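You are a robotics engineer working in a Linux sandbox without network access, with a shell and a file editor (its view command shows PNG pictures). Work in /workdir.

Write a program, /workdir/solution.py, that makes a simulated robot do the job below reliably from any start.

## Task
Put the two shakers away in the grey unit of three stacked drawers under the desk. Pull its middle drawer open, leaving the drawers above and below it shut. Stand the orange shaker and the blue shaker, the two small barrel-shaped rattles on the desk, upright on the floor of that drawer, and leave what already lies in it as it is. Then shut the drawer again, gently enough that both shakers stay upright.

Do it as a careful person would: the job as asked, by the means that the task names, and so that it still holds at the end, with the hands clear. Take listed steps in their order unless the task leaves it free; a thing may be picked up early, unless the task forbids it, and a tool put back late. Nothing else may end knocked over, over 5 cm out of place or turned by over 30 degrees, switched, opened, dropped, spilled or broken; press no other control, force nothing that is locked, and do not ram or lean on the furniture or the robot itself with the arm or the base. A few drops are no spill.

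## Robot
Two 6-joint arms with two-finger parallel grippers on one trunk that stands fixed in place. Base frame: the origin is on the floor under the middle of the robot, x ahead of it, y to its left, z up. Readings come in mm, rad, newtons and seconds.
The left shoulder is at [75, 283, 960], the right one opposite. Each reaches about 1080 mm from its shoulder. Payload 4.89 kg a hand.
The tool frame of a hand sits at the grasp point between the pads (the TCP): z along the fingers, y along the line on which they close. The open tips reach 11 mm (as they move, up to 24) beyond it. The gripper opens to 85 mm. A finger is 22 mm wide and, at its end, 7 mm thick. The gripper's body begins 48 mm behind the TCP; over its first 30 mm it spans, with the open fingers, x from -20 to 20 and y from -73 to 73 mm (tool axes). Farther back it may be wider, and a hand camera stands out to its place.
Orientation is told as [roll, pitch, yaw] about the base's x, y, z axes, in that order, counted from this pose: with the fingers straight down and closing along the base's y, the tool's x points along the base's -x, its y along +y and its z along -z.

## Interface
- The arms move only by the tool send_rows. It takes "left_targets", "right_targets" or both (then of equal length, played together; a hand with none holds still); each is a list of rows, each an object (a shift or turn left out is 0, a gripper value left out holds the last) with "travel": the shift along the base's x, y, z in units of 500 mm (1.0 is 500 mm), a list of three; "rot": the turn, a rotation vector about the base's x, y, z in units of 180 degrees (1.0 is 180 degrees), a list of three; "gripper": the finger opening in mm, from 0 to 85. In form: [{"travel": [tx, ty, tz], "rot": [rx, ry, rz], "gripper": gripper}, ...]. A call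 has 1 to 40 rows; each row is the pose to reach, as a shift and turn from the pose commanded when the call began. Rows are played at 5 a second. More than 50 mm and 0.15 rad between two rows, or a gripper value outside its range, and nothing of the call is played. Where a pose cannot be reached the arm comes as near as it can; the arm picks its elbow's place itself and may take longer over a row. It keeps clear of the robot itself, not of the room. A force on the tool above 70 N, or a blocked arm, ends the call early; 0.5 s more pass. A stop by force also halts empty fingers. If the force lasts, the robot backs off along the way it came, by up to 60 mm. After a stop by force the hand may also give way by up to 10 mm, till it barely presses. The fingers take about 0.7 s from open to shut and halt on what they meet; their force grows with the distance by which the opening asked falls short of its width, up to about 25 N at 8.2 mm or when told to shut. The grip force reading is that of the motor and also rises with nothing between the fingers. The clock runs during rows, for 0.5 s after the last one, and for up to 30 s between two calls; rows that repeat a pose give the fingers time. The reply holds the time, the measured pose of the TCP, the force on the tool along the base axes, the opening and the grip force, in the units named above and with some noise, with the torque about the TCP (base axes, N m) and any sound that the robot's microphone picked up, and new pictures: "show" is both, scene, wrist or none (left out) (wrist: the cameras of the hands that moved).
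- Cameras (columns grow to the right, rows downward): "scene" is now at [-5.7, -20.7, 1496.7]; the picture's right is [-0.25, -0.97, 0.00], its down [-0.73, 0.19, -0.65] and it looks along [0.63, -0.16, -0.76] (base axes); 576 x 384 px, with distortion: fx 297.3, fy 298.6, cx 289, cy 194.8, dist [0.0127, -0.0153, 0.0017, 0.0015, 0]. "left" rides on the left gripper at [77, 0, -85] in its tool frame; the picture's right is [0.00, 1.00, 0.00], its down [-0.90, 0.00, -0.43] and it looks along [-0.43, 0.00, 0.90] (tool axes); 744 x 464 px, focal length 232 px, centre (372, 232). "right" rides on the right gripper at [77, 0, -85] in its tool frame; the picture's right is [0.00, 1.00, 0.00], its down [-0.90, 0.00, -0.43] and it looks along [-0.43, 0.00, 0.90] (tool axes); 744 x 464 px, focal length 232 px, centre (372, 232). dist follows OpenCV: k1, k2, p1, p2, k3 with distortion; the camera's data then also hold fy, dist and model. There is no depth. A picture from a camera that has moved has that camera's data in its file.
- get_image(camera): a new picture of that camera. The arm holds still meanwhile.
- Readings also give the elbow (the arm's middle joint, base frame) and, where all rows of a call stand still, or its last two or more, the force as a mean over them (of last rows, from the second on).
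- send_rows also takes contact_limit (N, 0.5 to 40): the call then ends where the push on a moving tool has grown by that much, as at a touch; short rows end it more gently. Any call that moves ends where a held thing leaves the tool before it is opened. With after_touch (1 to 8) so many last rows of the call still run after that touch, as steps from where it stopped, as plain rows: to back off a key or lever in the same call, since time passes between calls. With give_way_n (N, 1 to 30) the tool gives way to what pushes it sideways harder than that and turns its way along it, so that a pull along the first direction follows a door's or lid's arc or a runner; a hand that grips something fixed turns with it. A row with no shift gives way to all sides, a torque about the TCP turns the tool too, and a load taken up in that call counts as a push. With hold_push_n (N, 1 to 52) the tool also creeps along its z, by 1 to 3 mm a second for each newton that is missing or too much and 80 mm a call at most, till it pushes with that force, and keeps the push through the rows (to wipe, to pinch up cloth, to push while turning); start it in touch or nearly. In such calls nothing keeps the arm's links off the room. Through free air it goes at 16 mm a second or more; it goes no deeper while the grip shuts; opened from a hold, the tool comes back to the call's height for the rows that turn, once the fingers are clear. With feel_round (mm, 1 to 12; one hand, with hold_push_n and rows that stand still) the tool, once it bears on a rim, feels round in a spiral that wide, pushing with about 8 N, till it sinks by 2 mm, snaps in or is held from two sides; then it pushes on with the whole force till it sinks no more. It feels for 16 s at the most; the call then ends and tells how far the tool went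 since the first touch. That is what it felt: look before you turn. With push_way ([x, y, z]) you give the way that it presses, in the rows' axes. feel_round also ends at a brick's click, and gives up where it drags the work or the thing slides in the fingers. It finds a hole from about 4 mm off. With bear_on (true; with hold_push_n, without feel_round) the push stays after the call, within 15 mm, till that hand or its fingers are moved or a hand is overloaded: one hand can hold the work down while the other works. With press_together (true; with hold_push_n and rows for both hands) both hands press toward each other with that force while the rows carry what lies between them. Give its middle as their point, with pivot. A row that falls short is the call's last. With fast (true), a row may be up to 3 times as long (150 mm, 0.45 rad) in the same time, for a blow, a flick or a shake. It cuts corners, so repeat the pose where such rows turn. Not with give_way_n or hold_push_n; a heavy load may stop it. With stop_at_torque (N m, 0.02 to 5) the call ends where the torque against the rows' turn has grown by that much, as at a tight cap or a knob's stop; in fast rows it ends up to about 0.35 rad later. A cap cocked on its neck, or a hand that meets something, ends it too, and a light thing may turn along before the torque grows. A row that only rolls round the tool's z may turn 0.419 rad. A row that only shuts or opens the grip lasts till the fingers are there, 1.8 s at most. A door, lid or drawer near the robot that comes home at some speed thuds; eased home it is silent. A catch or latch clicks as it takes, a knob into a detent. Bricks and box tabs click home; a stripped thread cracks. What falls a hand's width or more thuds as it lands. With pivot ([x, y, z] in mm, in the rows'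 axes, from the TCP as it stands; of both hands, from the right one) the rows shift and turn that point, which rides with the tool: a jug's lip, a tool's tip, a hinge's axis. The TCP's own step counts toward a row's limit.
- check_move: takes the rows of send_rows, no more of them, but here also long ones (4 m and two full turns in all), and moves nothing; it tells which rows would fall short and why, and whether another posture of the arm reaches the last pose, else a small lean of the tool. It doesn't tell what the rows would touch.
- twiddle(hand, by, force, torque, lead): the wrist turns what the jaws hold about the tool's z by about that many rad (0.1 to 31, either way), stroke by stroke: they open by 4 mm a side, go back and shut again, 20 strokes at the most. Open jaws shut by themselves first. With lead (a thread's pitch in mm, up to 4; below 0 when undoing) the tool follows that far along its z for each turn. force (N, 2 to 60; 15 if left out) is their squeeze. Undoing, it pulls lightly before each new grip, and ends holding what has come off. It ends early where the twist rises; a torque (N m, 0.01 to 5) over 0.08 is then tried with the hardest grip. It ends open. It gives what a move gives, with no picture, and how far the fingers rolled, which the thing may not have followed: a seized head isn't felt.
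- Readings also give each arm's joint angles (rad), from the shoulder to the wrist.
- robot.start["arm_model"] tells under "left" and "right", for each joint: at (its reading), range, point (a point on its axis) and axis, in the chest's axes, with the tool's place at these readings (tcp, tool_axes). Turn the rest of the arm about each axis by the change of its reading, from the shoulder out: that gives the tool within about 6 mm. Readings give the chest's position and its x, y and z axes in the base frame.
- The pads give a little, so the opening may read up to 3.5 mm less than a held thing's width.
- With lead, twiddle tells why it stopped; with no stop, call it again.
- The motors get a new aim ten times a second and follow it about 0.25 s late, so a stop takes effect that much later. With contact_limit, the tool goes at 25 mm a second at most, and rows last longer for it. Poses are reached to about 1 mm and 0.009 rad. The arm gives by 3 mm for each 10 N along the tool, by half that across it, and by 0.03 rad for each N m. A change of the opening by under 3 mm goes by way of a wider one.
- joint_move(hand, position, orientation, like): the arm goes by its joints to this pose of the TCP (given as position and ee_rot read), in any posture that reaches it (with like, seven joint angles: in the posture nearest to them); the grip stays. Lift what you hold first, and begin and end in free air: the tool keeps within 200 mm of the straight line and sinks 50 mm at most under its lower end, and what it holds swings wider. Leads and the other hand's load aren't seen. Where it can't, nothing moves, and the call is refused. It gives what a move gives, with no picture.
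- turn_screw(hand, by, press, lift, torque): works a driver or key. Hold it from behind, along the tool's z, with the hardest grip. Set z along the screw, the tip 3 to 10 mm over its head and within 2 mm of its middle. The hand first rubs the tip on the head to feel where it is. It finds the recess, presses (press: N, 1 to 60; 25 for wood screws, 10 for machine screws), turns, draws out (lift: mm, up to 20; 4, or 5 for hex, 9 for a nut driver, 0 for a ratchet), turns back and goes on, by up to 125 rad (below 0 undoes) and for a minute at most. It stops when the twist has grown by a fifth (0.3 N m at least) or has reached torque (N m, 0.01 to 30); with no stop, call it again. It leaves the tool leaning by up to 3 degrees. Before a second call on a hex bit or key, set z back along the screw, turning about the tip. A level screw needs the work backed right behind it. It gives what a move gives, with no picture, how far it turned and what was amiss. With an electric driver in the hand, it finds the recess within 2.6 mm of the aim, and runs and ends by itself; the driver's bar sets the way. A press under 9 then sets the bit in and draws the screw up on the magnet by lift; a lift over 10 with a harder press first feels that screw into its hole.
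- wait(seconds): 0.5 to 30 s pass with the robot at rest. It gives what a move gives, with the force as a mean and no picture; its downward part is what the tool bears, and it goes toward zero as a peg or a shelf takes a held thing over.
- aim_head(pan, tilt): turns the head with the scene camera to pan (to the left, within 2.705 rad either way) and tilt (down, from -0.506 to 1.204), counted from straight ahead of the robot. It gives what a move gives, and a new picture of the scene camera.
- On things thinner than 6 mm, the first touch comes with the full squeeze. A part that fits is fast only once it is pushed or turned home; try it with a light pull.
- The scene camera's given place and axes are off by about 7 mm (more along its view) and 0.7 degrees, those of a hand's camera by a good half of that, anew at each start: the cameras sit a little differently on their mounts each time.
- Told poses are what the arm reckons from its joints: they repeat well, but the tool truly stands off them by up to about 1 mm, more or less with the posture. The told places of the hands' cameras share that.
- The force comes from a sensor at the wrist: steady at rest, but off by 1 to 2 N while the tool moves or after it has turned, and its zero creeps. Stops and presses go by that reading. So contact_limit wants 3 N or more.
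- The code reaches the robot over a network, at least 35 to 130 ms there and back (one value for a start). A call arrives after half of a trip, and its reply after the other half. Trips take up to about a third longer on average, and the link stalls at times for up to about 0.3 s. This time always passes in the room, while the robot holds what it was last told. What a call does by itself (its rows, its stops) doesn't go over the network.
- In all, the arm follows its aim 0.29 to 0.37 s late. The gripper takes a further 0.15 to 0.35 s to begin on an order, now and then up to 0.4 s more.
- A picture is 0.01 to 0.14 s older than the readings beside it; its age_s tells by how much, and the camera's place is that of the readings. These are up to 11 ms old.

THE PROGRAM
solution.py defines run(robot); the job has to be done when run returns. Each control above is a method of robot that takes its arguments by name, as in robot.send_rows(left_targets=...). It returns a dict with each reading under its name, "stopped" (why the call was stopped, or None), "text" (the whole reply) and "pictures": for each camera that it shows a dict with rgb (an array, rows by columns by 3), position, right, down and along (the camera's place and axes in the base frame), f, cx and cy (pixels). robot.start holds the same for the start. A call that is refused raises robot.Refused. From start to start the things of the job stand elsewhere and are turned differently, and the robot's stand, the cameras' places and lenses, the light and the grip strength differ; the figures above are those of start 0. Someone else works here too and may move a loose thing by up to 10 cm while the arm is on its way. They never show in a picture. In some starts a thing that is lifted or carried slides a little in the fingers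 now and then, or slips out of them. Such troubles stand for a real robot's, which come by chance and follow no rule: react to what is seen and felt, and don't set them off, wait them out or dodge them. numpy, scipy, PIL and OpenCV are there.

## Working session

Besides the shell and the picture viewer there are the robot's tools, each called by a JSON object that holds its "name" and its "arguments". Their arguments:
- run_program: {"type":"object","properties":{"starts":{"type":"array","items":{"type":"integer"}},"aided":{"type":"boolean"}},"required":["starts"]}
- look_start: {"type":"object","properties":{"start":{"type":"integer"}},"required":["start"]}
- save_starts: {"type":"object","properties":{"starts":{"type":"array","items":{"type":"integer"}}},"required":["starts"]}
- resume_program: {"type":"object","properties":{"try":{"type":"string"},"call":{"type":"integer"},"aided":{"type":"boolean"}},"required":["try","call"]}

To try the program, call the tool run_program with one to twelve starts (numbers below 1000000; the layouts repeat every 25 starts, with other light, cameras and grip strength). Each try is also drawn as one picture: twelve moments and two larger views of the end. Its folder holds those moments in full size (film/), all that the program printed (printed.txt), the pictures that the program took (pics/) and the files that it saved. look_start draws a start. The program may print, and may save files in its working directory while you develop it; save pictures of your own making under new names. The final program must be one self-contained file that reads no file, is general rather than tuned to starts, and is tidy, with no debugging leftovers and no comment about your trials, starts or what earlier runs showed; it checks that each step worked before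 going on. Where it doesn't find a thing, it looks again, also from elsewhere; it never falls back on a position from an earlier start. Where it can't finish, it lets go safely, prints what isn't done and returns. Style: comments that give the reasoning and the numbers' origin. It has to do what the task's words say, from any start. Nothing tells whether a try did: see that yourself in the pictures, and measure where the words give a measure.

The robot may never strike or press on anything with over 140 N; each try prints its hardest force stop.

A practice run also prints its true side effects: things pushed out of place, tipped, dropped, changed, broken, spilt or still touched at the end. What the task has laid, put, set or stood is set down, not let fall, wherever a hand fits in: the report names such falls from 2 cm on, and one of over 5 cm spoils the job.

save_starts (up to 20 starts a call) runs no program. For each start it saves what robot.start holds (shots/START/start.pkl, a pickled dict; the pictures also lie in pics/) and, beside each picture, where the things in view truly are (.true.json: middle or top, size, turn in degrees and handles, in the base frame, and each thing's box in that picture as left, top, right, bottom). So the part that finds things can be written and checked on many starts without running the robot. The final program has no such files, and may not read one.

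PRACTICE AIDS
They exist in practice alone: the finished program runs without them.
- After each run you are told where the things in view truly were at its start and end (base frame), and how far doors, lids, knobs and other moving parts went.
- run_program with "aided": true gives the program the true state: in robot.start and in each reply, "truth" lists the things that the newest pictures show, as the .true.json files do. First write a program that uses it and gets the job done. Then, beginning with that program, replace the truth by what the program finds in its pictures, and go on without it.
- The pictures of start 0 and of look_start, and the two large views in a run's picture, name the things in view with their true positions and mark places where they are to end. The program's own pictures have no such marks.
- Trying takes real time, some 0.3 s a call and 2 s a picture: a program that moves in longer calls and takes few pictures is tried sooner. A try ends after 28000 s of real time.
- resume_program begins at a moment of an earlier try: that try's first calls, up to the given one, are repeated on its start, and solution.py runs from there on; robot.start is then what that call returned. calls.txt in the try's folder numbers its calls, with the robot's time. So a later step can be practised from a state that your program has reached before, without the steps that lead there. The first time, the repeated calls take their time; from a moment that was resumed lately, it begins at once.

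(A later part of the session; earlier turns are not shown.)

```bash
cd /workdir/dev; cat src/f_plan.py
```

```text
# ---------------------------------------------------------------- choosing poses

BAR_OPENING = 34.0      # 11 mm of play on each side of the bar, and the tips still miss the front
BAR_DEPTH = 6.0         # the bar lies this far beyond the TCP: mid-pad when the fingers are shut
GRIP_RISE = 10.0        # above a shaker's middle: its cap then stays 13 mm from the palm
HOVER = 100.0           # from here the tips clear a shaker's cap, and it is in mid-picture
LOW_RISE = 20.0         # a carried shaker's foot clears a pen, and has not far to fall
HIGH_RISE = 120.0       # its foot passes 30 mm over the other's cap
RELEASE_OPENING = 66.0  # 12 mm of play on each side of a shaker that has been set down
NARROW_OPENING = 58.0   # 8 mm of play, for a fallen one that may be near a wall
GATE = 35.0             # the u at which a shaker leaves the desk: it can still be stood there


def rest_joints(hand):
    """High beside its own shoulder, out of the other arm's way and the head camera's view."""
    side = HANDS[hand]
    return joints_for(hand, np.array([430.0, 470.0 * side, 1080.0]), turned(UP, 0.3 * side) @ FINGERS_DOWN)


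def viewpoint(driver, points, eyes):
    """(number of the eye, hand, joints) that best shows the points to a hand camera, or None.

    Earlier eyes are preferred. The fingers fill the picture's bottom and leave the part from
    45 degrees above its middle to 9 below, so that part is aimed at the points."""
    best = None
    rolls = np.radians(np.arange(0, 360, 15))
    for rank, eye in enumerate(eyes):
        along = unit(points.mean(0) - eye)
        right = turned(along, rolls) @ unit(np.cross(along, UP + 0.2 * driver.room.inward))
        camera = np.stack([right, np.cross(along, right), along + 0 * right], -1)
        camera = camera @ turned([1, 0, 0], np.radians(-17))
        x, y, z = np.moveaxis((points - eye) @ camera, -1, 0)
        missed = ((np.abs(x) > 1.5 * z) | (y < -0.95 * z) | (y > 0.14 * z)).mean(1)
        axes = camera @ CAMERA_AXES.T
        for hand in HANDS:
            other = other_hand(hand)
            q = joints_for(hand, eye - axes @ CAMERA_AT, axes)
            ease = driver.ease(hand, q, other_q=rest_joints(other))
            travel = np.abs(q - driver.joints(hand)).max(1) + np.abs(rest_joints(other) - driver.joints(other)).max()
            cost = np.where(ease > 0.8, 0.3 * rank + 6 * missed - np.minimum(ease, 2.0) + 0.2 * travel, np.inf)
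            i = np.argmin(cost)
            if cost[i] < (best[0] if best else np.inf):
                best = (cost[i], (rank, hand, q[i]))


def bar_grip(driver):
    """The best way to hold the shut drawer's bar: (hand, position, axes, length of the pull).

    The fingers close across the bar, slanting down because the shoulders are far above it.
    Tilt and swing are searched, since the hand must fit under the desk at the start of the
    pull and clear the robot's own column at its end."""
    room = driver.room
    tilt, swing, flip, offset = (a.ravel()[:, None] for a in np.meshgrid(
        np.radians(np.arange(32, 66, 4)), np.radians(np.arange(-30, 31, 10)), [1, -1], [-30, 0, 30]))
    ahead = np.sin(tilt) * room.inward - np.cos(tilt) * UP
    axes = tool_axes(ahead * np.cos(swing) + room.leftward * np.sin(swing),
                     flip * (np.cos(tilt) * room.inward + np.sin(tilt) * UP))
    grips = room.to_base([0, 0, BAR_HEIGHTS[1]]) + offset * room.leftward - BAR_DEPTH * axes[..., 2]
    best = (0.0, None)
    for hand in HANDS:
        def ease_at(shift):
            return driver.ease(hand, joints_for(hand, grips + shift, axes), BAR_OPENING,
                               other_q=rest_joints(other_hand(hand)))
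        ease = np.minimum(ease_at(0), ease_at(-80 * axes[..., 2]))
        # The runners end at 405 mm. The longer the pull, the more floor is open to the hand.
        for pull in (80, 160, 230, 300, 330, 360, 385):
            ease = np.minimum(ease, ease_at(-pull * room.inward))
            leaving = np.minimum(ease, ease_at(-pull * room.inward - 45 * axes[..., 2]))
            merit = np.minimum(leaving, 1.2) + (pull - 385) / 200 - 0.2 * np.abs(swing[:, 0]) - np.abs(offset[:, 0]) / 600
            i = np.argmax(np.where(leaving > 0.3, merit, -9))
            if pull >= 300 and leaving[i] > 0.3 and (best[1] is None or merit[i] > best[0]):
                best = (merit[i], (hand, grips[i], axes[i], float(pull)))
    if best[1] is None:
        raise Failed("neither arm can pull the drawer far enough")
    note('bar grip', best[0], best[1][0], room.to_unit(best[1][1]), best[1][2][:, 2] @ room.axes, best[1][3])
    return best[1]


class Move:
    """How a hand takes a shaker: its opening on the way in, and its poses from there on."""

    def __init__(self, hand, opening, *legs):
        self.hand, self.opening = hand, opening
        self.positions, self.frames = (np.concatenate(column) for column in zip(*legs))

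    def part(self, first, last):
        """The poses between two indices, in either direction."""
        indices = np.linspace(first, last, abs(last - first) + 1).round().astype(int)
        return self.positions[indices], self.frames[indices]

    def is_smooth(self):
        q = joints_for(self.hand, self.positions, self.frames)
        return np.abs(np.diff(q, axis=0)).max() < 0.6 and joint_ease(q).min() > 0.2

    def ease(self, driver, name):
        q = joints_for(self.hand, self.positions[::2], self.frames[::2])
        return driver.ease(self.hand, q, 2 * SHAKER_RADIUS, name, rest_joints(other_hand(self.hand)))


def resting_places(room, level, name, headings=None):
    """(cost, middles, axes) of free places for a shaker: standing, or lying at these headings."""
    if level == DESK_TOP:
        middle = room.to_unit(room.shakers[name].centre)[1]
        places = lattice(np.arange(30.0, 240, 30), middle + np.arange(-150, 151, 30))
    else:
        # A hand that comes from above must get past the desk's edge.
        low = room.floor_corner()
        places = lattice(np.arange(low[0], DESK_EDGE - 55, 14), np.arange(low[1], -low[1], 14))
    axes = UP[None] if headings is None else turned(UP, headings)[..., 0]
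    height = level + (SHAKER_HEIGHT / 2 if headings is None else SHAKER_RADIUS)
    middles = np.repeat(room.to_base(np.c_[places, np.full(len(places), height)]), len(axes), 0)
    axes = np.tile(axes, (len(places), 1))
    # A lying one also needs room for its ends, and for a finger on each side.
    reaches = [0 * axes, 26 * axes, -26 * axes, 20 * np.cross(UP, axes), 20 * np.cross(axes, UP)]
    play = room.clearance(middles + np.array(reaches), level, name).min(0) - SHAKER_RADIUS
    order = np.argsort(-play)[:np.count_nonzero(play > (10 if headings is None else 4))]
    return -np.minimum(play[order], 40) / 25, middles[order], axes[order]


# ---------------------------------------------------------------- from the desk to the drawer

def carry_path(room, start, end, turn, lane, rise, early):
    """Poses from start (position, axes) up by rise, across and down to the position end.

    The hand turns about the vertical only, so what it holds stays upright; if early, it has
    done so before it leaves the desk. A shaker that slips must land where it can be taken
    again: it goes low over the desk, and leaves that straight above the drawer."""
    a, b = room.to_unit(start[0]), room.to_unit(end)
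    height, gate = a[2] + rise, min(a[0], GATE)
    door = np.clip(a[1], *np.clip([b[1] - 40, b[1] + 40], -90, 90))
    detour = [] if lane is None else [[lane, a[1], height], [lane, door, height]]
    corners = np.array([a, [a[0], a[1], height], *detour, [gate, door, height],
                        [max(b[0], -130), door, height], b + 190 * UP, b])
    along = np.r_[0, np.cumsum(np.linalg.norm(np.diff(corners, axis=0), axis=1) + 1e-3)]
    # The turn is a fourth coordinate, with 100 mm for a radian.
    corners = np.c_[corners, np.interp(along, along[[1, -4 if early else -2]], [0, 100 * turn])]
    points = np.vstack([np.linspace(p, q, 2 + int(np.linalg.norm(q - p) / 12)) for p, q in zip(corners, corners[1:])])
    return room.to_base(points[:, :3]), turned(UP, points[:, 3] / 100) @ start[1]


def set_downs(driver, hand, name, axes, spots):
    """(cost, position, turn) for standing a shaker, held with these axes, on one of the spots."""
    costs, middles = spots
    turns = np.radians(np.arange(-180, 180, 15))
    ease = np.full((len(middles), len(turns)), 1.3)
    for rise in (0, 100, 200):
        i, j = np.nonzero(ease > 0.4)
        q = joints_for(hand, middles[i] + (GRIP_RISE + rise) * UP, turned(UP, turns[j]) @ axes)
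        ease[i, j] = np.minimum(ease[i, j], driver.ease(hand, q, RELEASE_OPENING, name, rest_joints(other_hand(hand))))
    return [(costs[i] - ease[i, j], middles[i] + GRIP_RISE * UP, turns[j]) for i, j in zip(*np.nonzero(ease > 0.4))]


def best_carry(driver, hand, name, start, choices):
    """(cost, Move) of the best of the set-downs to which the whole way is clear, or None."""
    room = driver.room
    ranked = sorted(((cost + 0.15 * abs(whole), position, whole) for cost, position, turn in choices
                     for whole in (turn, turn - np.copysign(2 * np.pi, turn))), key=lambda choice: choice[0])
    # Low and direct, or low round the other shaker along a lane (a value of u), or else over it.
    routes = [(0.0, None, LOW_RISE), (0.1, 130, LOW_RISE), (0.1, 50, LOW_RISE), (0.15, 210, LOW_RISE),
              (0.3, 10, LOW_RISE), (1.5, None, HIGH_RISE)]
    ways = sorted(((extra + late, lane, rise, not late) for extra, lane, rise in routes for late in (0.0, 0.4)),
                  key=lambda way: way[0])
    others = np.array([c for n, s in room.shakers.items() if n != name for c in s.balls()[0]]).reshape(-1, 1, 3)
    best, effort = None, 0
    for cost, position, turn in ranked:
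        if effort > 500 or (best and cost > best[0]):
            break
        for extra, *way in ways:
            if best and cost + extra > best[0]:
                break
            move, effort = Move(hand, 85.0, carry_path(room, start, position, turn, *way)), effort + 1
            apart = np.abs(move.positions - GRIP_RISE * UP - others)
            brushes = (np.hypot(apart[..., 0], apart[..., 1]) < 2 * SHAKER_RADIUS + 15) & (apart[..., 2] < 80)
            if brushes.any() or not move.is_smooth():
                continue
            ease, effort = move.ease(driver, name).min(), effort + 15
            total = cost + extra + max(0.0, 1.0 - ease)
            if ease > 0.35 and (best is None or total < best[0]):
                best = (total, move)
    return best


def standing_grips(driver, name):
    """(cost, hand, axes, slant) for taking a shaker that stands on the desk, best first.

    The fingers always close level, so that the pads keep it upright. The hand comes from
    straight above where it can, and slants only as far as the reach demands."""
    position = driver.room.shakers[name].centre + GRIP_RISE * UP
    slant, yaw = np.radians(lattice([0, 12, 24, 32, 40, 48, 56, 66, -12, -24, -32, -40], np.arange(0, 360, 15))).T
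    axes = turned(UP, yaw) @ turned([0, 1, 0], slant) @ FINGERS_DOWN
    stops = position - np.multiply.outer([0, HOVER / 2, HOVER], axes[..., 2])
    choices = []
    for hand in HANDS:
        q = joints_for(hand, stops, axes)
        ease = driver.ease(hand, q, 85.0, name, rest_joints(other_hand(hand))).min(0)
        ease[np.ptp(q[..., 5], axis=0) > 1] = -1
        cost = 1.5 * np.abs(slant) - np.minimum(ease, 1.3) + 0.1 * np.abs(q[2, :, 5])
        # Fingers that close along the desk's edge keep off the things behind the shaker.
        cost += 0.3 * np.abs(axes[..., 1] @ driver.room.inward)
        choices += [(cost[i], hand, axes[i], slant[i]) for i in np.flatnonzero(ease > 0.4)]
    return sorted(choices, key=lambda choice: choice[0])


def plan_transfer(driver, name):
    """The best Move that takes an upright shaker from the desk into the drawer, or None."""
    spots = [column[:80] for column in resting_places(driver.room, DRAWER_FLOOR, name)[:2]]
    position = driver.room.shakers[name].centre + GRIP_RISE * UP
    best, known, tried = None, {}, Counter()
    for cost, hand, axes, slant in standing_grips(driver, name):
        if not len(spots[0]) or (best and cost + spots[0][0] - 1.3 > best[0]):
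            break
        tried[hand, slant] += 1
        if tried[hand, slant] > 3:
            continue
        # Grips of one slant differ by a turn about the vertical, so they share their set-downs.
        if (hand, slant) not in known:
            known[hand, slant] = axes, set_downs(driver, hand, name, axes, spots)
        first, choices = known[hand, slant]
        ahead = Rotation.from_matrix(axes @ first.T).as_rotvec()[2]
        choices = [(c, p, (turn - ahead + np.pi) % (2 * np.pi) - np.pi) for c, p, turn in choices]
        carry = best_carry(driver, hand, name, (position, axes), choices)
        if carry and (best is None or cost + carry[0] < best[0]):
            best = (cost + carry[0], carry[1])
            note('transfer', name, hand, np.degrees(slant).round(), round(cost, 2), round(carry[0], 2), driver.room.to_unit(carry[1].positions[-1]))


# ---------------------------------------------------------------- righting a fallen shaker

def shaker_grips():
    """Rows of (lean, flip, slide, rise) that tell how a hand may hold a shaker across its barrel.

    The hand is on one side of the barrel and leans from there towards the cap; flip puts the
    camera before or behind. The TCP is slide mm towards the cap and rise mm towards that side."""
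    grips = lattice(np.radians([-54, -46, -38, -30, -15, 0, 15, 30, 38, 46, 54, 70, 90]), [1, -1],
                    [-22, -11, 0, 11, 22], [0, 7, 15])
    lean, _, slide, rise = grips.T
    # The palm is 48 mm behind the TCP, and the fingertips, on a shaker, 22 mm beyond it.
    rim = SHAKER_HEIGHT / 2 * np.abs(np.sin(lean)) - slide * np.sin(lean) + (SHAKER_RADIUS - rise) * np.cos(lean)
    return grips[(rim < 41) & (rise <= 16 * np.cos(lean)) & ((rise > 0) == (lean < 1.0))]


def hold_poses(middles, axes, sides, grips):
    """The TCP's poses for shakers (rows) that are held from these sides with these grips (columns)."""
    lean, flip, slide, rise = grips.T[..., None]
    middles, axes, sides = middles[:, None], axes[:, None], sides[:, None]
    return (middles + slide * axes + rise * sides,
            tool_axes(-np.cos(lean) * sides - np.sin(lean) * axes, flip * np.cross(sides, axes)))


def hold_costs(driver, hand, name, poses, least, rises):
    """What it costs to reach these poses and leave them again; infinite with less ease than least."""
    room, (positions, frames) = driver.room, poses
    level = room.shakers[name].level
    # The fingertips' corners, open and shut on a shaker: the fingers grow longer as they shut.
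    corners = np.vstack([lattice([-11, 11], [-half, half], [reach]) for half, reach in ((36, 20), (28, 22.5))])
    tips = positions[..., None, :] + corners @ np.swapaxes(frames, -1, -2)
    ease = np.where(tips[..., 2].min(-1) > level + 2.5, 1.0, -1.0)
    for back, rise in [(0, 0), (HOVER, 0), (HOVER / 2, 0)] + [(0, rise) for rise in rises]:
        live = ease > least
        q = joints_for(hand, positions[live] - back * frames[live][..., 2] + rise * UP, frames[live])
        ease[live] = np.minimum(ease[live], driver.ease(hand, q, NARROW_OPENING, name, rest_joints(other_hand(hand))))
    # Low fingertips may come down on what lies about, which is 8 to 24 mm high.
    crowded = (room.clearance(tips, level, name) < 3) * np.clip((level + 24 - tips[..., 2]) / 20, 0, 1)
    return np.where(ease > least, 1.0 - ease + crowded.max(-1), np.inf)


def turning_move(driver, hand, name, start, end):
    """A Move between two poses by way of the least height at which the shaker can turn, or None."""
    shaker = driver.room.shakers[name]
    held = (shaker.balls()[0] - start[0]) @ start[1]
    for height in shaker.level + np.array([80, 110, 150, 210]):
        for way in (UP, -start[1][:, 2]):
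            a = (start[0] + way * (height - start[0][2]) / way[2], start[1])
            b = (np.r_[end[0][:2], height], end[1])
            # The tool turns as it would if the joints did so evenly, which keeps them in range.
            frames = tool_pose(hand, joint_line(joints_for(hand, *a), joints_for(hand, *b), 0.04))[1]
            across = np.linspace(a[0], b[0], len(frames)), frames
            move = Move(hand, NARROW_OPENING, straight(start, a, 10), across, straight(b, end, 10))
            if (driver.room.held_gap(across[0][:, None] + held @ np.swapaxes(frames, 1, 2), name) > 2
                    and move.is_smooth() and move.ease(driver, name).min() > 0.1):
                return move
    return None


def plan_righting(driver, name):
    """The first Move of the cheapest chain that stands a shaker upright on a free place, or None.

    Only a hand that leans far over the cap can stand a lying shaker between the drawer's walls.
    Where there is no room for that, the shaker is first laid somewhere better."""
    room, random = driver.room, driver.random
    shaker, grips = room.shakers[name], shaker_grips()
    around = turned(UP, np.radians(np.arange(0, 360, 20)))[..., 0]
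    sides = around if shaker.stands else turned(shaker.axis, np.radians([0, 12, -12, 24, -24])) @ UP
    starts = hold_poses(shaker.centre + 0 * sides, shaker.axis + 0 * sides, sides, grips)
    # Chance breaks ties, so that a grip which has failed is not simply tried again.
    taking = {hand: hold_costs(driver, hand, name, starts, 0.12, ()) + random.uniform(0, 0.2, len(grips))
              + 0.03 * grips[:, 3] + 0.01 * np.abs(grips[:, 2]) for hand in HANDS}
    spots = [column[:80:6] for column in resting_places(room, shaker.level, name)]
    beds = resting_places(room, shaker.level, name, np.radians(np.arange(0, 360, 15)))
    beds = [column[np.sort(random.permutation(min(len(column), 900))[:140])] for column in beds]
    costs, middles, axes = (np.concatenate([np.repeat(a, len(around), 0), b]) for a, b in zip(spots, beds))
    if not len(spots[0]) or np.isinf(list(taking.values())).all():
        return None
    lying = axes[:, 2] < 0.5
    ends = hold_poses(middles, axes, np.vstack([np.tile(around, (len(spots[0]), 1)), UP + 0 * beds[1]]), grips)
    putting = {hand: hold_costs(driver, hand, name, ends, 0.3, (75, 150)) for hand in HANDS}
    # What is still to pay from each place: for a lying one a further move, counted as 2.
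    onward = np.where(lying, np.inf, 0.3 * costs)
    for _ in range(2):
        via = [(cost + (cost + onward[:, None]).min(0)).min(1) for cost in putting.values()]
        onward = np.where(lying, 2 + 0.5 * (costs + 1.6) + np.min(via, 0), onward)
    choices = []
    for hand in HANDS:
        total = taking[hand].min(0) + putting[hand] + onward[:, None]
        # The two best places for each grip, so that one bad grip does not use up the tries.
        choices += [(total[i, j], hand, np.argmin(taking[hand][:, j]), i, j)
                    for j in range(len(grips)) for i in np.argsort(total[:, j])[:2] if total[i, j] < np.inf]
    for cost, hand, side, place, grip in sorted(choices)[:40]:
        move = turning_move(driver, hand, name, [a[side, grip] for a in starts], [a[place, grip] for a in ends])
        if move:
            note('right', name, hand, 'cost', round(cost, 2), 'side', side, 'grip', grips[grip] * [57.3, 1, 1, 1], 'to', room.to_unit(middles[place]), axes[place] @ room.axes, 'top', move.positions[:, 2].max())
            return move
    note('no righting', len(choices), len(spots[0]), len(beds[0]))
    return None


def plan_nudge(driver, name):
    """A Move that rolls a lying shaker towards open floor under the shut fingertips, or None.

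    The fingers lie along the barrel, so the hand turns its thin side to the wall."""
    room, shaker = driver.room, driver.room.shakers[name]
    middle = room.to_base([100 if shaker.level == DESK_TOP else (room.floor_corner()[0] - 30) / 2, 0, 0])
    way = np.cross(UP, shaker.axis)
    way *= np.sign(way @ (middle - shaker.centre))
    rows = lattice(np.radians([0, 6, 12, 20]), np.radians([0, 12, -12]), [1, -1], [0, 15, -15, 28, -28])
    lean, askew, flip, slide = rows.T[..., None]
    normal = np.cos(lean) * UP + np.sin(lean) * way
    axes = tool_axes(-normal - np.tan(askew) * shaker.axis, flip * shaker.axis)
    # Shut fingertips end 24 mm beyond the TCP and are 22 mm wide. They begin 4 mm behind the
    # barrel's top, and a stroke of 28 mm rolls it by half that, so it stays under them.
    positions = shaker.centre + slide * shaker.axis + SHAKER_RADIUS * normal - 24 * axes[..., 2] - 4 * way
    best = (np.inf, None)
    for hand in HANDS:
        q = joints_for(hand, positions - np.multiply.outer([0, HOVER / 2, HOVER], axes[..., 2]), axes)
        ease = driver.ease(hand, q, 0.0, name, rest_joints(other_hand(hand))).min(0)
        cost = np.where(ease > 0.2, np.abs(rows) @ [1.0, 1.5, 0, 0.01] - np.minimum(ease, 0.7), np.inf)
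        i = np.argmin(cost)
        if cost[i] < best[0]:
            best = (cost[i], Move(hand, 0.0, straight((positions[i], axes[i]), (positions[i] + 28 * way, axes[i]))))
            note('nudge', hand, rows[i] * [57.3, 57.3, 1, 1], round(ease[i], 2))
    return best[1]
```

```bash
cd /workdir/dev; cat src/g_job.py
```

```text
# ---------------------------------------------------------------- the job

SHAKERS = ("orange", "blue")
# Shares of a shaker's outline that must show. The things in the drawer reach 0.2, and a
# shaker seen end-on in its shade 0.33; on the desk, a mug seen from afar reaches 0.4.
SEEN, SEEN_AFAR = 0.28, 0.45
BAR_SEEN = 0.35         # anything but the bars scores below 0.25


class Job:
    """The steps of the task, each with its checks."""

    def __init__(self, robot):
        self.driver, self.room = Driver(robot), None
        self.bar = None         # (hand, position when shut, axes) of the grip on the bar
        self.placed = set()     # the shakers that were last set down, and have not fallen since
        self.unsure = set()     # those of which it is not known which end is the cap
        self.regrips = 4        # how often a shaker that has slid may still be taken afresh

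    # ------------------------------------------------------------ looking

    def make_way(self, hand):
        """Only one arm works at a time."""
        self.driver.travel(other_hand(hand), rest_joints(other_hand(hand)))

    def hand_views(self, points, eyes):
        """Views of the points from one of the eyes after another (both in the unit's frame)."""
        points, eyes = self.room.to_base(points), list(self.room.to_base(eyes))
        while choice := viewpoint(self.driver, points, eyes):
            rank, hand, q = choice
            note('eye', self.room.to_unit(eyes[rank]), hand)
            del eyes[rank]
            self.make_way(hand)
            self.driver.travel(hand, q)
            yield self.driver.look(hand)

    def head_views(self, directions):
        """The head's views in these directions (pan, tilt), with both arms drawn back."""
        for hand in HANDS:
            if self.room:
                self.driver.travel(hand, rest_joints(hand))
            else:
                # The hands start well above the desk, and this only takes them up and back.
                self.driver.follow(hand, tool_pose(hand, joint_line(self.driver.joints(hand), rest_joints(hand))))
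        for pan, tilt in directions:
            yield View(self.driver.call("aim_head", pan=float(pan), tilt=float(tilt))["pictures"]["scene"])

    def locate_unit(self):
        """Find the three bars with the head, good to some 40 mm, then with a hand, to some 5."""
        for view in chain([View(self.driver.now["pictures"]["scene"])],
                          self.head_views([(0, 0.9), (0.5, 0.9), (-0.5, 0.9), (0, 1.15), (0, 0.65)])):
            score, pose = find_unit(view, np.array([700.0, 0.0]), 600, np.radians(np.arange(-88, 89, 4)))
            note('unit', score, pose)
            if score > BAR_SEEN:
                break
        else:
            raise Failed("the head camera does not show the drawer unit")
        room = self.room = self.driver.room = Room(*pose)
        eyes = [(-330, 0, 600), (-330, 100, 640), (-330, -100, 640), (-280, 0, 540), (-280, 150, 560)]
        for view in self.hand_views(lattice([0], [-130, 130], BAR_HEIGHTS), eyes):
            score, pose = find_unit(view, room.origin, 90, room.yaw + np.radians(np.arange(-10, 11, 2)))
            note('unit', score, pose)
            if score > BAR_SEEN + 0.1:
                room.place(*pose)
                return
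        raise Failed("the hand cameras do not show the unit's bars")

    def look_for(self, view, name, level, reach=None):
        """Note the shaker's pose if the view shows it at this level, within reach of its last place."""
        known = self.room.shakers.get(name)
        if level == DESK_TOP:
            low, high = np.array([DESK_EDGE - 10, DESK_END - 10]), np.array([375.0, 520.0])
        else:
            low = self.room.floor_corner() + 12
            high = np.array([DRAWER_INSIDE[1] - self.room.pulled - 12, -low[1]])
        if reach:
            place = self.room.to_unit(known.centre)[:2]
            low, high = np.maximum(np.minimum(place, high) - reach, low), np.minimum(np.maximum(place, low) + reach, high)
        score, shaker = find_shaker(view, name, self.room, low, high, level)
        if score < (SEEN_AFAR if level == DESK_TOP and not reach else SEEN):
            return False
        # Both ends look alike, so the cap is taken to be where it was; at the start, on top.
        agreement = shaker.axis @ (known.axis if known else UP)
        shaker.axis *= -1 if agreement < 0 else 1
        if abs(agreement) < 0.7:
            self.unsure.add(name)
            self.placed.discard(name)
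        if name in self.unsure and view.pixel_size(shaker.centre) < 1.0:
            sense = label_sense(view, shaker)
            note('label', sense)
            if abs(sense) >= 5:
                shaker.axis *= np.sign(sense)
                self.unsure.remove(name)
        self.room.shakers[name] = shaker
        return True

    def in_drawer(self, name):
        return name in self.room.shakers and self.room.shakers[name].level == DRAWER_FLOOR

    def stowed(self, name):
        return name in self.placed - self.unsure and self.in_drawer(name) and self.room.shakers[name].upright

    def survey_drawer(self):
        """See where the drawer's floor is free, and the shakers that are or may be in it."""
        room = self.room
        wanted = {name for name in SHAKERS if self.in_drawer(name) or (name in self.unsure and name not in room.shakers)}
        u, v = room.floor_corner() + [140, 0]
        eyes = [(u, 0, 660), (u - 50, 0, 660), (u, 70, 660), (u, -70, 660), (u, 0, 760), (u + 60, 0, 700)]
        for view in islice(self.hand_views(lattice(np.linspace(u - 130, -30, 4), [v, 0, -v], [DRAWER_FLOOR]), eyes), 4):
            wanted = {name for name in wanted if not self.look_for(view, name, DRAWER_FLOOR)}
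            map_floor(view, room)
            roomy = len(resting_places(room, DRAWER_FLOOR, None)[0]) > 10
            note('spots', len(resting_places(room, DRAWER_FLOOR, None)[0]), wanted)
            if not wanted and (roomy or all(map(self.stowed, SHAKERS))):
                return
        for name in wanted:
            self.forget(name)

    def survey_desk(self, name):
        """Look over the desk till this shaker is seen, and note the other, which may be in the way."""
        def part(left, right):
            v = (left + right) / 2
            eyes = [(-40, v, 1130), (-120, v, 1130), (-40, v + 120, 1130), (-120, v + 150, 1130)]
            return islice(self.hand_views(lattice([0, 150, 300], np.linspace(right, left, 4), [DESK_TOP + 45]), eyes), 1)

        wanted = {other for other in SHAKERS if not self.in_drawer(other)}
        x, y, z = self.room.to_base([100, 0, DESK_TOP]) - self.driver.robot.start["pictures"]["scene"]["position"]
        for view in chain(part(350, -350), part(0, -400), part(500, 0),
                          self.head_views([(np.arctan2(y, x), np.arctan2(-z, np.hypot(x, y)))])):
            wanted = {other for other in wanted if not self.look_for(view, other, DESK_TOP)}
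            if not wanted:
                return
        if name in wanted:
            self.forget(name)

    def forget(self, name):
        """The shaker has fallen or gone: nothing is known of it till it is seen again."""
        self.room.shakers.pop(name, None)
        self.placed.discard(name)
        self.unsure.add(name)

    def read_label(self, name):
        """Look at a fallen shaker from close and from several sides, till its label tells the cap."""
        shaker = self.room.shakers[name]
        centre, axis = self.room.to_unit(shaker.centre), shaker.axis @ self.room.axes
        if shaker.stands:
            rays = turned(UP, np.radians([0, 120, 240, 60, 180, 300])) @ [115, 0, 150]
        else:
            rays = turned(axis, np.radians([0, 45, -45])) @ (195 * UP)
        for view in self.hand_views(centre[None], centre + rays):
            if not self.look_for(view, name, shaker.level, 60) or name not in self.unsure:
                break
        # The label may face the floor. It is sought once more when the shaker stands.
        if shaker.stands:
            self.unsure.discard(name)

    # ------------------------------------------------------------ the drawer

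    def bar_pose(self):
        hand, shut, axes = self.bar
        return hand, shut - self.room.pulled * self.room.inward, axes

    def standoff(self):
        """How far before the bar the hand waits. With the drawer out, the column leaves less room."""
        return np.interp(self.room.pulled, [0, 300], [80, 45])

    def face_bar(self):
        hand, position, axes = self.bar_pose()
        self.make_way(hand)
        self.driver.travel(hand, joints_for(hand, position - self.standoff() * axes[:, 2], axes), BAR_OPENING)

    def bar_offset(self):
        """How far the bar stands inward of its expected place, as the hand before it sees it."""
        hand, u = self.bar[0], -self.room.pulled
        eyes = [(u - 120, 0, 600), (u - 60, 80, 620), (u - 60, -80, 620)]
        for view in chain([self.driver.look(hand)], self.hand_views(lattice([u], [-90, 90], BAR_HEIGHTS[1:2]), eyes)):
            score, offset = find_bar(view, self.room, 25)
            note('bar', score, offset)
            if score > BAR_SEEN + 0.1:
                return offset
        raise Failed("the middle drawer's bar is not where it should be")

    def take_bar(self):
        """Close the fingers on the bar, and return the hand."""
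        driver, room = self.driver, self.room
        for _ in range(3):
            self.face_bar()
            offset = self.bar_offset()
            if room.pulled == 0:
                # While the drawer is shut, what is in doubt is the unit's own place.
                room.place(*room.to_base([offset, 0, 0])[:2], room.yaw)
                self.bar = (self.bar[0], self.bar[1] + offset * room.inward, self.bar[2])
            elif abs(offset) > 4:
                room.pulled -= offset
            self.face_bar()
            hand, position, axes = self.bar_pose()
            if not driver.move_to(hand, position, axes, step=15, contact_limit=8):
                driver.set_opening(hand, 0)
                if self.holds(hand, 2 * BAR_RADIUS):
                    return hand
            self.leave_bar()
        raise Failed("the fingers do not get hold of the bar")

    def leave_bar(self):
        hand = self.bar[0]
        self.driver.set_opening(hand, BAR_OPENING)
        self.driver.move_by(hand, -self.standoff() * self.bar[2][:, 2], step=20)

    def holds(self, hand, width):
        # The pads give, so the opening reads up to 3.5 mm less than the width.
        return -5 < self.driver.opening(hand) - width < 4

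    def open_drawer(self):
        driver, room = self.driver, self.room
        *self.bar, pull = bar_grip(driver)
        for _ in range(3):
            hand = self.take_bar()
            shut = self.bar[1]
            # Slowly out of the catch; after that the hand gives way to follow the runners.
            if room.pulled > 20 or not driver.move_to(hand, shut - 20 * room.inward, step=5):
                driver.move_to(hand, shut - pull * room.inward, step=20, give_way_n=5)
            position, axes = driver.pose(hand)
            room.pulled = max(0.0, (shut - position) @ room.inward)
            held = self.holds(hand, 2 * BAR_RADIUS)
            note('pulled', room.to_unit(position) - room.to_unit(shut), driver.force(hand))
            if held and room.pulled > 200:
                # The way that the hand went tells the unit's direction better than a picture.
                room.place(*room.origin[:2], np.arctan2(*(shut - position)[1::-1]))
                self.bar = (hand, np.r_[shut[:2], position[2]], axes)
            self.leave_bar()
            if held and room.pulled > pull - 25:
                return
        raise Failed("the middle drawer does not come out far enough")

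    def shut_drawer(self):
        driver, room = self.driver, self.room
        for _ in range(3):
            hand = self.take_bar()
            shut, home = self.bar[1], False
            # 80 mm a second, reached gradually, is far from tipping a shaker (3.5 m/s2); the last
            # 25 mm, where the catch takes, go at 15 mm a second and end at the first firm touch.
            if room.pulled < 30 or not driver.move_to(hand, shut - 25 * room.inward, step=16, give_way_n=5):
                home = driver.move_to(hand, shut + 12 * room.inward, step=3, contact_limit=10)
            room.pulled = max(0.0, (shut - driver.pose(hand)[0]) @ room.inward)
            note('shut', room.pulled, bool(home))
            self.leave_bar()
            # Touch and sight must both put it where it began, as far as they can tell: 5 mm.
            if home and room.pulled < 5 and self.bar_offset() - room.pulled > -5:
                room.pulled = 0.0
                return
        raise Failed("the middle drawer does not shut")

    # ------------------------------------------------------------ the shakers

    def plan(self, name):
        shaker = self.room.shakers[name]
        if shaker.upright and shaker.level == DESK_TOP:
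            return plan_transfer(self.driver, name)
        return plan_righting(self.driver, name) or (None if shaker.stands else plan_nudge(self.driver, name))

    def approach(self, name, move):
        """Bring the hand to the start of the move, looking twice on the way in. False if that is off."""
        driver, room, hand = self.driver, self.room, move.hand
        planned, start, axes = room.shakers[name], move.positions[0].copy(), move.frames[0]
        self.make_way(hand)
        driver.travel(hand, joints_for(hand, start - HOVER * axes[:, 2], axes), move.opening)
        for back in (HOVER / 2, 0):
            # Someone may have moved it by up to 100 mm meanwhile.
            seen = self.look_for(driver.look(hand), name, planned.level, 130 if back else 40)
            shaker = room.shakers[name]
            shift = shaker.centre - planned.centre
            note('near', back, shift, shaker.axis @ planned.axis)
            if not seen or np.linalg.norm(shift) > 12 or shaker.axis @ planned.axis < 0.98:
                break
            # Fingertips that are to press on it stop 5 mm short.
            goal = start + shift - (back if move.opening else max(back, 5)) * axes[:, 2]
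            touched = driver.move_to(hand, goal, axes, step=15, contact_limit=6)
            missing = np.linalg.norm(driver.pose(hand)[0] - goal)
            if touched and (back or missing > 8):
                note('TOUCH', missing)
                break
        else:
            # The move begins where the hand has got to, and joins the planned one on the way.
            fading = np.linspace(1, 0, len(move.positions)) ** 4
            move.positions += np.outer(fading, driver.pose(hand)[0] - start)
            return True
        driver.move_to(hand, start - HOVER * axes[:, 2], step=20)
        return False

    def nudge(self, name, move):
        """Press lightly on the lying shaker and roll it."""
        driver, hand = self.driver, move.hand
        stroke = (move.positions[-1] - move.positions[0]) * [1, 1, 0]
        if driver.move_by(hand, 12 * move.frames[0][:, 2], step=3, contact_limit=3):
            driver.move_by(hand, stroke, step=2, hold_push_n=4)
        driver.move_by(hand, -HOVER * move.frames[0][:, 2], step=20)

    def carry(self, name, move):
        """Grip the shaker, take it along the move and set it down at its end, or where it is safe."""
        driver, room, hand = self.driver, self.room, move.hand
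        driver.set_opening(hand, 0)
        if not self.holds(hand, 2 * SHAKER_RADIUS):
            note('MISSED')
            driver.set_opening(hand, move.opening)
            driver.move_by(hand, -HOVER * move.frames[0][:, 2], step=20)
            return
        self.placed.discard(name)
        u, height = room.to_unit(move.positions)[:, 0], move.positions[:, 2]
        lifted = np.argmax(height > min(height[0] + LOW_RISE, height.max()) - 1)
        # It may slide down unseen, so the last 55 mm are left to the sense of touch.
        last = np.flatnonzero(height >= min(height[-1] + 55, height.max() - 1))[-1]
        legs = [(0, last, 30)]
        if height[0] > UNIT_TOP > height[-1]:
            # The grip is checked at the desk's edge, against a picture of it as it was taken.
            gate = np.flatnonzero(u > min(u[0], GATE) - 1)[-1]
            gripped = find_slide(driver.look(hand), name, driver.pose(hand)[0])
            legs = [(0, gate, 30), (gate, last, 45)]
        for first, end, step in legs:
            stopped = driver.follow(hand, move.part(first, end), step)
            if not self.holds(hand, 2 * SHAKER_RADIUS):
                note('LOST', stopped, room.to_unit(driver.pose(hand)[0]))
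                self.forget(name)
                return driver.withdraw(hand, name)
            if stopped:
                here = np.argmin(np.linalg.norm(move.positions - driver.pose(hand)[0], axis=1))
                if here > lifted:
                    driver.follow(hand, move.part(here, lifted), step=20)
                return self.set_down(name, move, 0)
            if end < last and self.regrips:
                score, slide = find_slide(driver.look(hand), name, driver.pose(hand)[0])
                note('slide', gripped, score, slide)
                if abs(slide - gripped[1]) > 5 or score < 0.6 * gripped[0]:
                    self.regrips -= 1
                    return self.set_down(name, move, 0)
        self.set_down(name, move, -1)

    def set_down(self, name, move, index):
        """Lower the shaker till it rests, which is due at the height of this pose of the move."""
        driver, hand, height = self.driver, move.hand, move.positions[index, 2]
        for _ in range(4):
            before = driver.pose(hand)[0]
            touched = driver.move_to(hand, np.r_[before[:2], height - 15], step=5, contact_limit=4)
            position, axes = driver.pose(hand)
            note('down', position[2] - height, bool(touched))
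            # An early touch may be the sensor's noise: it counts if the next try gets no further.
            if not touched or position[2] < height + 4 or before[2] - position[2] < 3:
                break
        if self.holds(hand, 2 * SHAKER_RADIUS):
            shaker, turn = self.room.shakers[name], axes @ move.frames[0].T
            centre = np.r_[position[:2], height] + turn @ (shaker.centre - move.positions[0])
            self.room.shakers[name] = Shaker(centre, turn @ shaker.axis)
            if touched:
                self.placed.add(name)
        else:
            note('LOST low')
            self.forget(name)
        driver.set_opening(hand, min(move.opening, RELEASE_OPENING))
        driver.withdraw(hand, name)

    def advance(self, name):
        """Take a shaker one step nearer to its place. False if no step can be found."""
        if name in self.unsure:
            self.read_label(name)
        for _ in range(3):
            if self.stowed(name):
                break
            move = self.plan(name)
            if not move:
                return False
            if self.approach(name, move):
                (self.carry if move.opening else self.nudge)(name, move)
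                break
        return True

    def stow_shakers(self):
        """Look, move one shaker and look again, till both stand in the drawer or nothing helps."""
        fruitless = Counter()
        for _ in range(24):
            self.survey_drawer()
            left = [name for name in SHAKERS if not self.stowed(name) and fruitless[name] < 2]
            if not left:
                return
            # One that has fallen into the drawer comes first, while there is most room for it.
            name = min(left, key=lambda name: (fruitless[name], not self.in_drawer(name)))
            if not self.in_drawer(name):
                self.survey_desk(name)
            if name not in self.room.shakers or not self.advance(name):
                fruitless[name] += 1

    def let_go(self):
        """After a step has broken off: set down what is held, and leave the bar."""
        for hand in HANDS:
            if self.holds(hand, 2 * SHAKER_RADIUS):
                position = self.driver.pose(hand)[0]
                level = DESK_TOP if self.room.to_unit(position)[0] > DESK_EDGE and position[2] > DESK_TOP else DRAWER_FLOOR
                self.driver.move_to(hand, np.r_[position[:2], level + 25], step=5, contact_limit=4)
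                self.driver.set_opening(hand, NARROW_OPENING)
                self.driver.move_by(hand, 70 * UP, step=15)
            elif self.bar and hand == self.bar[0] and self.holds(hand, 2 * BAR_RADIUS):
                self.leave_bar()

    def clear_hands(self):
        for hand in HANDS:
            self.driver.travel(hand, rest_joints(hand))


def run(robot):
    job, undone = Job(robot), []

    def attempt(*steps):
        try:
            for step in steps:
                step()
        except (Failed, robot.Refused) as trouble:
            undone.append(str(trouble))
            note(_tb.format_exc())
            if step != job.let_go:
                attempt(job.let_go)

    attempt(job.locate_unit, job.open_drawer, job.stow_shakers)
    undone += [f"the {name} shaker does not stand in the drawer" for name in SHAKERS
               if not (job.room and job.stowed(name))]
    if job.room and job.room.pulled:
        attempt(job.shut_drawer)
        if job.room.pulled:
            undone.append("the middle drawer is still open")
    if job.room:
        attempt(job.clear_hands)
    print("Not done: " + "; ".join(undone) if undone else "Both shakers stand in the middle drawer, and it is shut.")
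```

```bash
cd /workdir/dev; cat dbg.py build.sh lib.py data.py runlog.py tr.sh x_swivel.py; ls ../runs | tail -30; ls ..
```

```text
# ======== development logging (not part of the final program)
import pickle as _pickle, time as _time, traceback as _tb
class _Spy:
    def __init__(s, robot):
        s._r = robot; s.start = robot.start; s.Refused = robot.Refused; s.log = []; s.n = 0
        s.log.append(('start', {}, s._slim(robot.start)))
    def _slim(s, rep):
        return {k: v for k, v in rep.items() if k != 'pictures'}
    def __getattr__(s, name):
        def f(**kw):
            rep = getattr(s._r, name)(**kw); s.n += 1
            s.log.append((name, kw, s._slim(rep)))
            h = 'left' if 'left_targets' in kw else 'right' if 'right_targets' in kw else None
            with open('trace.txt', 'a') as o:
                if h:
                    print(s.n, name, h, len(kw[h + '_targets']), {k: v for k, v in kw.items() if 'targets' not in k}, 't', rep['t'], rep[h + '_position'], 'F', rep[h + '_contact_force'], 'w', rep[h + '_width'], 'g', rep[h + '_grasp_force'], 'STOP ' + str(rep['stopped']) if rep['stopped'] else '', {k: v for k, v in rep.items() if 'sound' in k}, file=o)
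                else: print(s.n, name, kw, file=o)
                tr = [(t['centre'], t.get('tilt')) for t in rep.get('truth', []) or [] if t['name'] == 'shaker']
                if tr and rep.get('pictures'): print('      truth', tr, file=o)
            return rep
        return f
def note(*a):
    with open('trace.txt', 'a') as o: print('   #', *a, file=o)
_run = run
def run(robot):
    np.set_printoptions(precision=2, suppress=True, linewidth=200)
    spy = _Spy(robot); t0 = _time.process_time()
    try: _run(spy)
    except Exception: print(_tb.format_exc())
    finally:
        _pickle.dump(spy.log, open('log.pkl', 'wb')); note('cpu', _time.process_time() - t0)
cd /workdir/dev; cat src/*.py "$@" > ../solution.py; python3 -m py_compile ../solution.py && wc -l ../solution.py
import os,sys,time
from util import *
from runlog import *
from sheet import sheet
_src=''.join(open(f'/workdir/dev/src/{f}').read() for f in sorted(os.listdir('/workdir/dev/src')) if f.endswith('.py'))
def note(*a):
    if a!=(None,): print('   #',*a)
exec(compile(_src,'SRC','exec'))
np.set_printoptions(precision=2,suppress=True,linewidth=200)
def pose_of(st,h):
    return np.array(st[h+'_position'],float),Rotation.from_euler('xyz',st[h+'_ee_rot']).as_matrix()@FINGERS_DOWN
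from lib import *
def items(pattern='../runs/008*'):
    """every picture with state, calibration, true room and true shakers by colour"""
    for run in sorted(glob.glob(pattern)):
        if not os.path.exists(run+'/log.pkl'): continue
        log,sh=shots(run);R,o=frame(log);cal={'scene':np.zeros(3)}
        for h in HANDS:
            cal[h]=camera_shift(View(loadpic(f'{run}/pics/000_{h}.png')),*pose_of(log[0][2],h))[1]
        for n,cam,f,st in sh:
            room=Room(*o[:2],np.arctan2(R[1,0],R[0,0]))
            tr=log[n][2].get('truth') or []
            d=[t for t in tr if 'middle drawer' in t['name'] and 'handles' in t]
            room.pulled=-room.to_unit(np.array(d[0]['handles'][0]))[0] if d else None
            yield dict(run=run,n=n,cam=cam,f=f,st=st,cal=cal[cam],room=room,log=log,truth=[t for t in tr if t['name']=='shaker'],all=tr)
def colour_of(view,t):
    c=np.array(t['centre']); pts=c+lattice([-12,0,12],[-12,0,12],[-30,0,30,44] if t['tilt']<30 else [10])
    return max(SHAKERS,key=lambda n:np.sort(view.sample(tint(view,n),pts))[-5:].mean())
import pickle,glob,os,re,json,numpy as np
from util import *
def frame(log):
    d=[t for t in log[0][2]['truth'] if 'middle drawer' in t['name'] and 'handles' in t][0]
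    u=-np.array(d['axis']);u/=np.linalg.norm(u);h=d['handles'][0]
    return np.array([u,np.cross([0,0,1],u),[0,0,1]]).T,np.array([h[0],h[1],0.])
def shots(run):
    """(call number, camera, picture path, state) of the pictures after the start"""
    log=pickle.load(open(run+'/log.pkl','rb'))
    files=sorted(f for f in glob.glob(run+'/pics/*.png') if not os.path.basename(f).startswith('000'))
    out=[];state={};k=0
    for n,(name,kw,rep) in enumerate(log):
        state={**state,**rep}
        if name in('get_image','aim_head'):
            out.append((n,kw.get('camera','scene'),files[k],state));k+=1
    assert k==len(files),(run,k,len(files))
    return log,out
# compact view of a trace: tr.sh folder from to
awk -v a=$2 -v b=$3 '/^[0-9]/{n=$1} n>=a && n<=b' /workdir/runs/$1/trace.txt | sed -E 's/([0-9]\.[0-9]{2})[0-9]+/\1/g; s/; the commanded pose.*//; s/stopped in row ([0-9]+) \((left|right) hand\)/r\1/; s/the force on the tool changed by as much as was asked/touch/; s/send_rows //; s/ \{\}//g; s/\.0([],)])/\1/g; s/np.float64//g; s/get_image .*: /pic /; s/contact_limit/cl/' | cut -c1-170


def truth(d, cam):
    r = d.call("get_image", camera=cam)
    return [t for t in r["truth"] if t["name"] == "shaker"]
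def run(robot):
    d = Driver(robot)
    dr = [t for t in robot.start['truth'] if 'middle drawer' in t['name'] and 'handles' in t][0]
    d.room = Room(*dr['handles'][0][:2], np.arctan2(-dr['axis'][1], -dr['axis'][0]))
    c = np.array([t for t in robot.start['truth'] if t['name'] == 'shaker'][0]['centre'])
    h = 'left'
    d.travel('right', rest_joints('right'))
    d.travel(h, joints_for(h, c + 133 * UP, FINGERS_DOWN))
    for w in (38, 40, 41, 41.5, 42, 42.5):
        d.move_to(h, c + 33 * UP, FINGERS_DOWN, step=20)
        d.set_opening(h, w); d.call('wait', seconds=0.5)
        f0 = d.force(h)
        s = f"w {w} read {d.opening(h)} g {d.now[h + '_grasp_force']}"
        d.move_by(h, 20 * UP, step=10); d.call('wait', seconds=0.5)
        s += f" weight {(d.force(h) - f0)[2]:.2f}"
        for ang in (-45, 0):
            d.move_to(h, c + 53 * UP, turned([0, 1, 0], np.radians(ang)) @ FINGERS_DOWN)
            t = min(truth(d, h), key=lambda t: np.linalg.norm(t['centre'] - c))
            s += f" | hand {ang} tilt {t['tilt']} off {(t['centre'] - c).round()}"
        print(s)
        if t['tilt'] > 60: break
        d.move_to(h, c + 53 * UP, turned([0, 1, 0], np.radians(t['tilt'])) @ FINGERS_DOWN)
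        d.move_to(h, c + 30 * UP, step=5, contact_limit=3)
        d.set_opening(h, 70)
        t = min(truth(d, h), key=lambda t: np.linalg.norm(t['centre'] - c)); c = np.array(t['centre'])
        if t['tilt'] > 10: break
003_start4
004_start1
005_start2
005_start4
005_start9
006_start0
006_start11
006_start14
006_start18
006_start19
006_start20
006_start23
006_start3
006_start5
006_start9
007_start0
007_start1
008_start1
008_start32
008_start33
008_start34
008_start35
008_start36
008_start37
008_start38
008_start39
008_start40
008_start41
008_start42
009_start36
__pycache__
dev
pics
runs
shots
solution.py
start0
view
```

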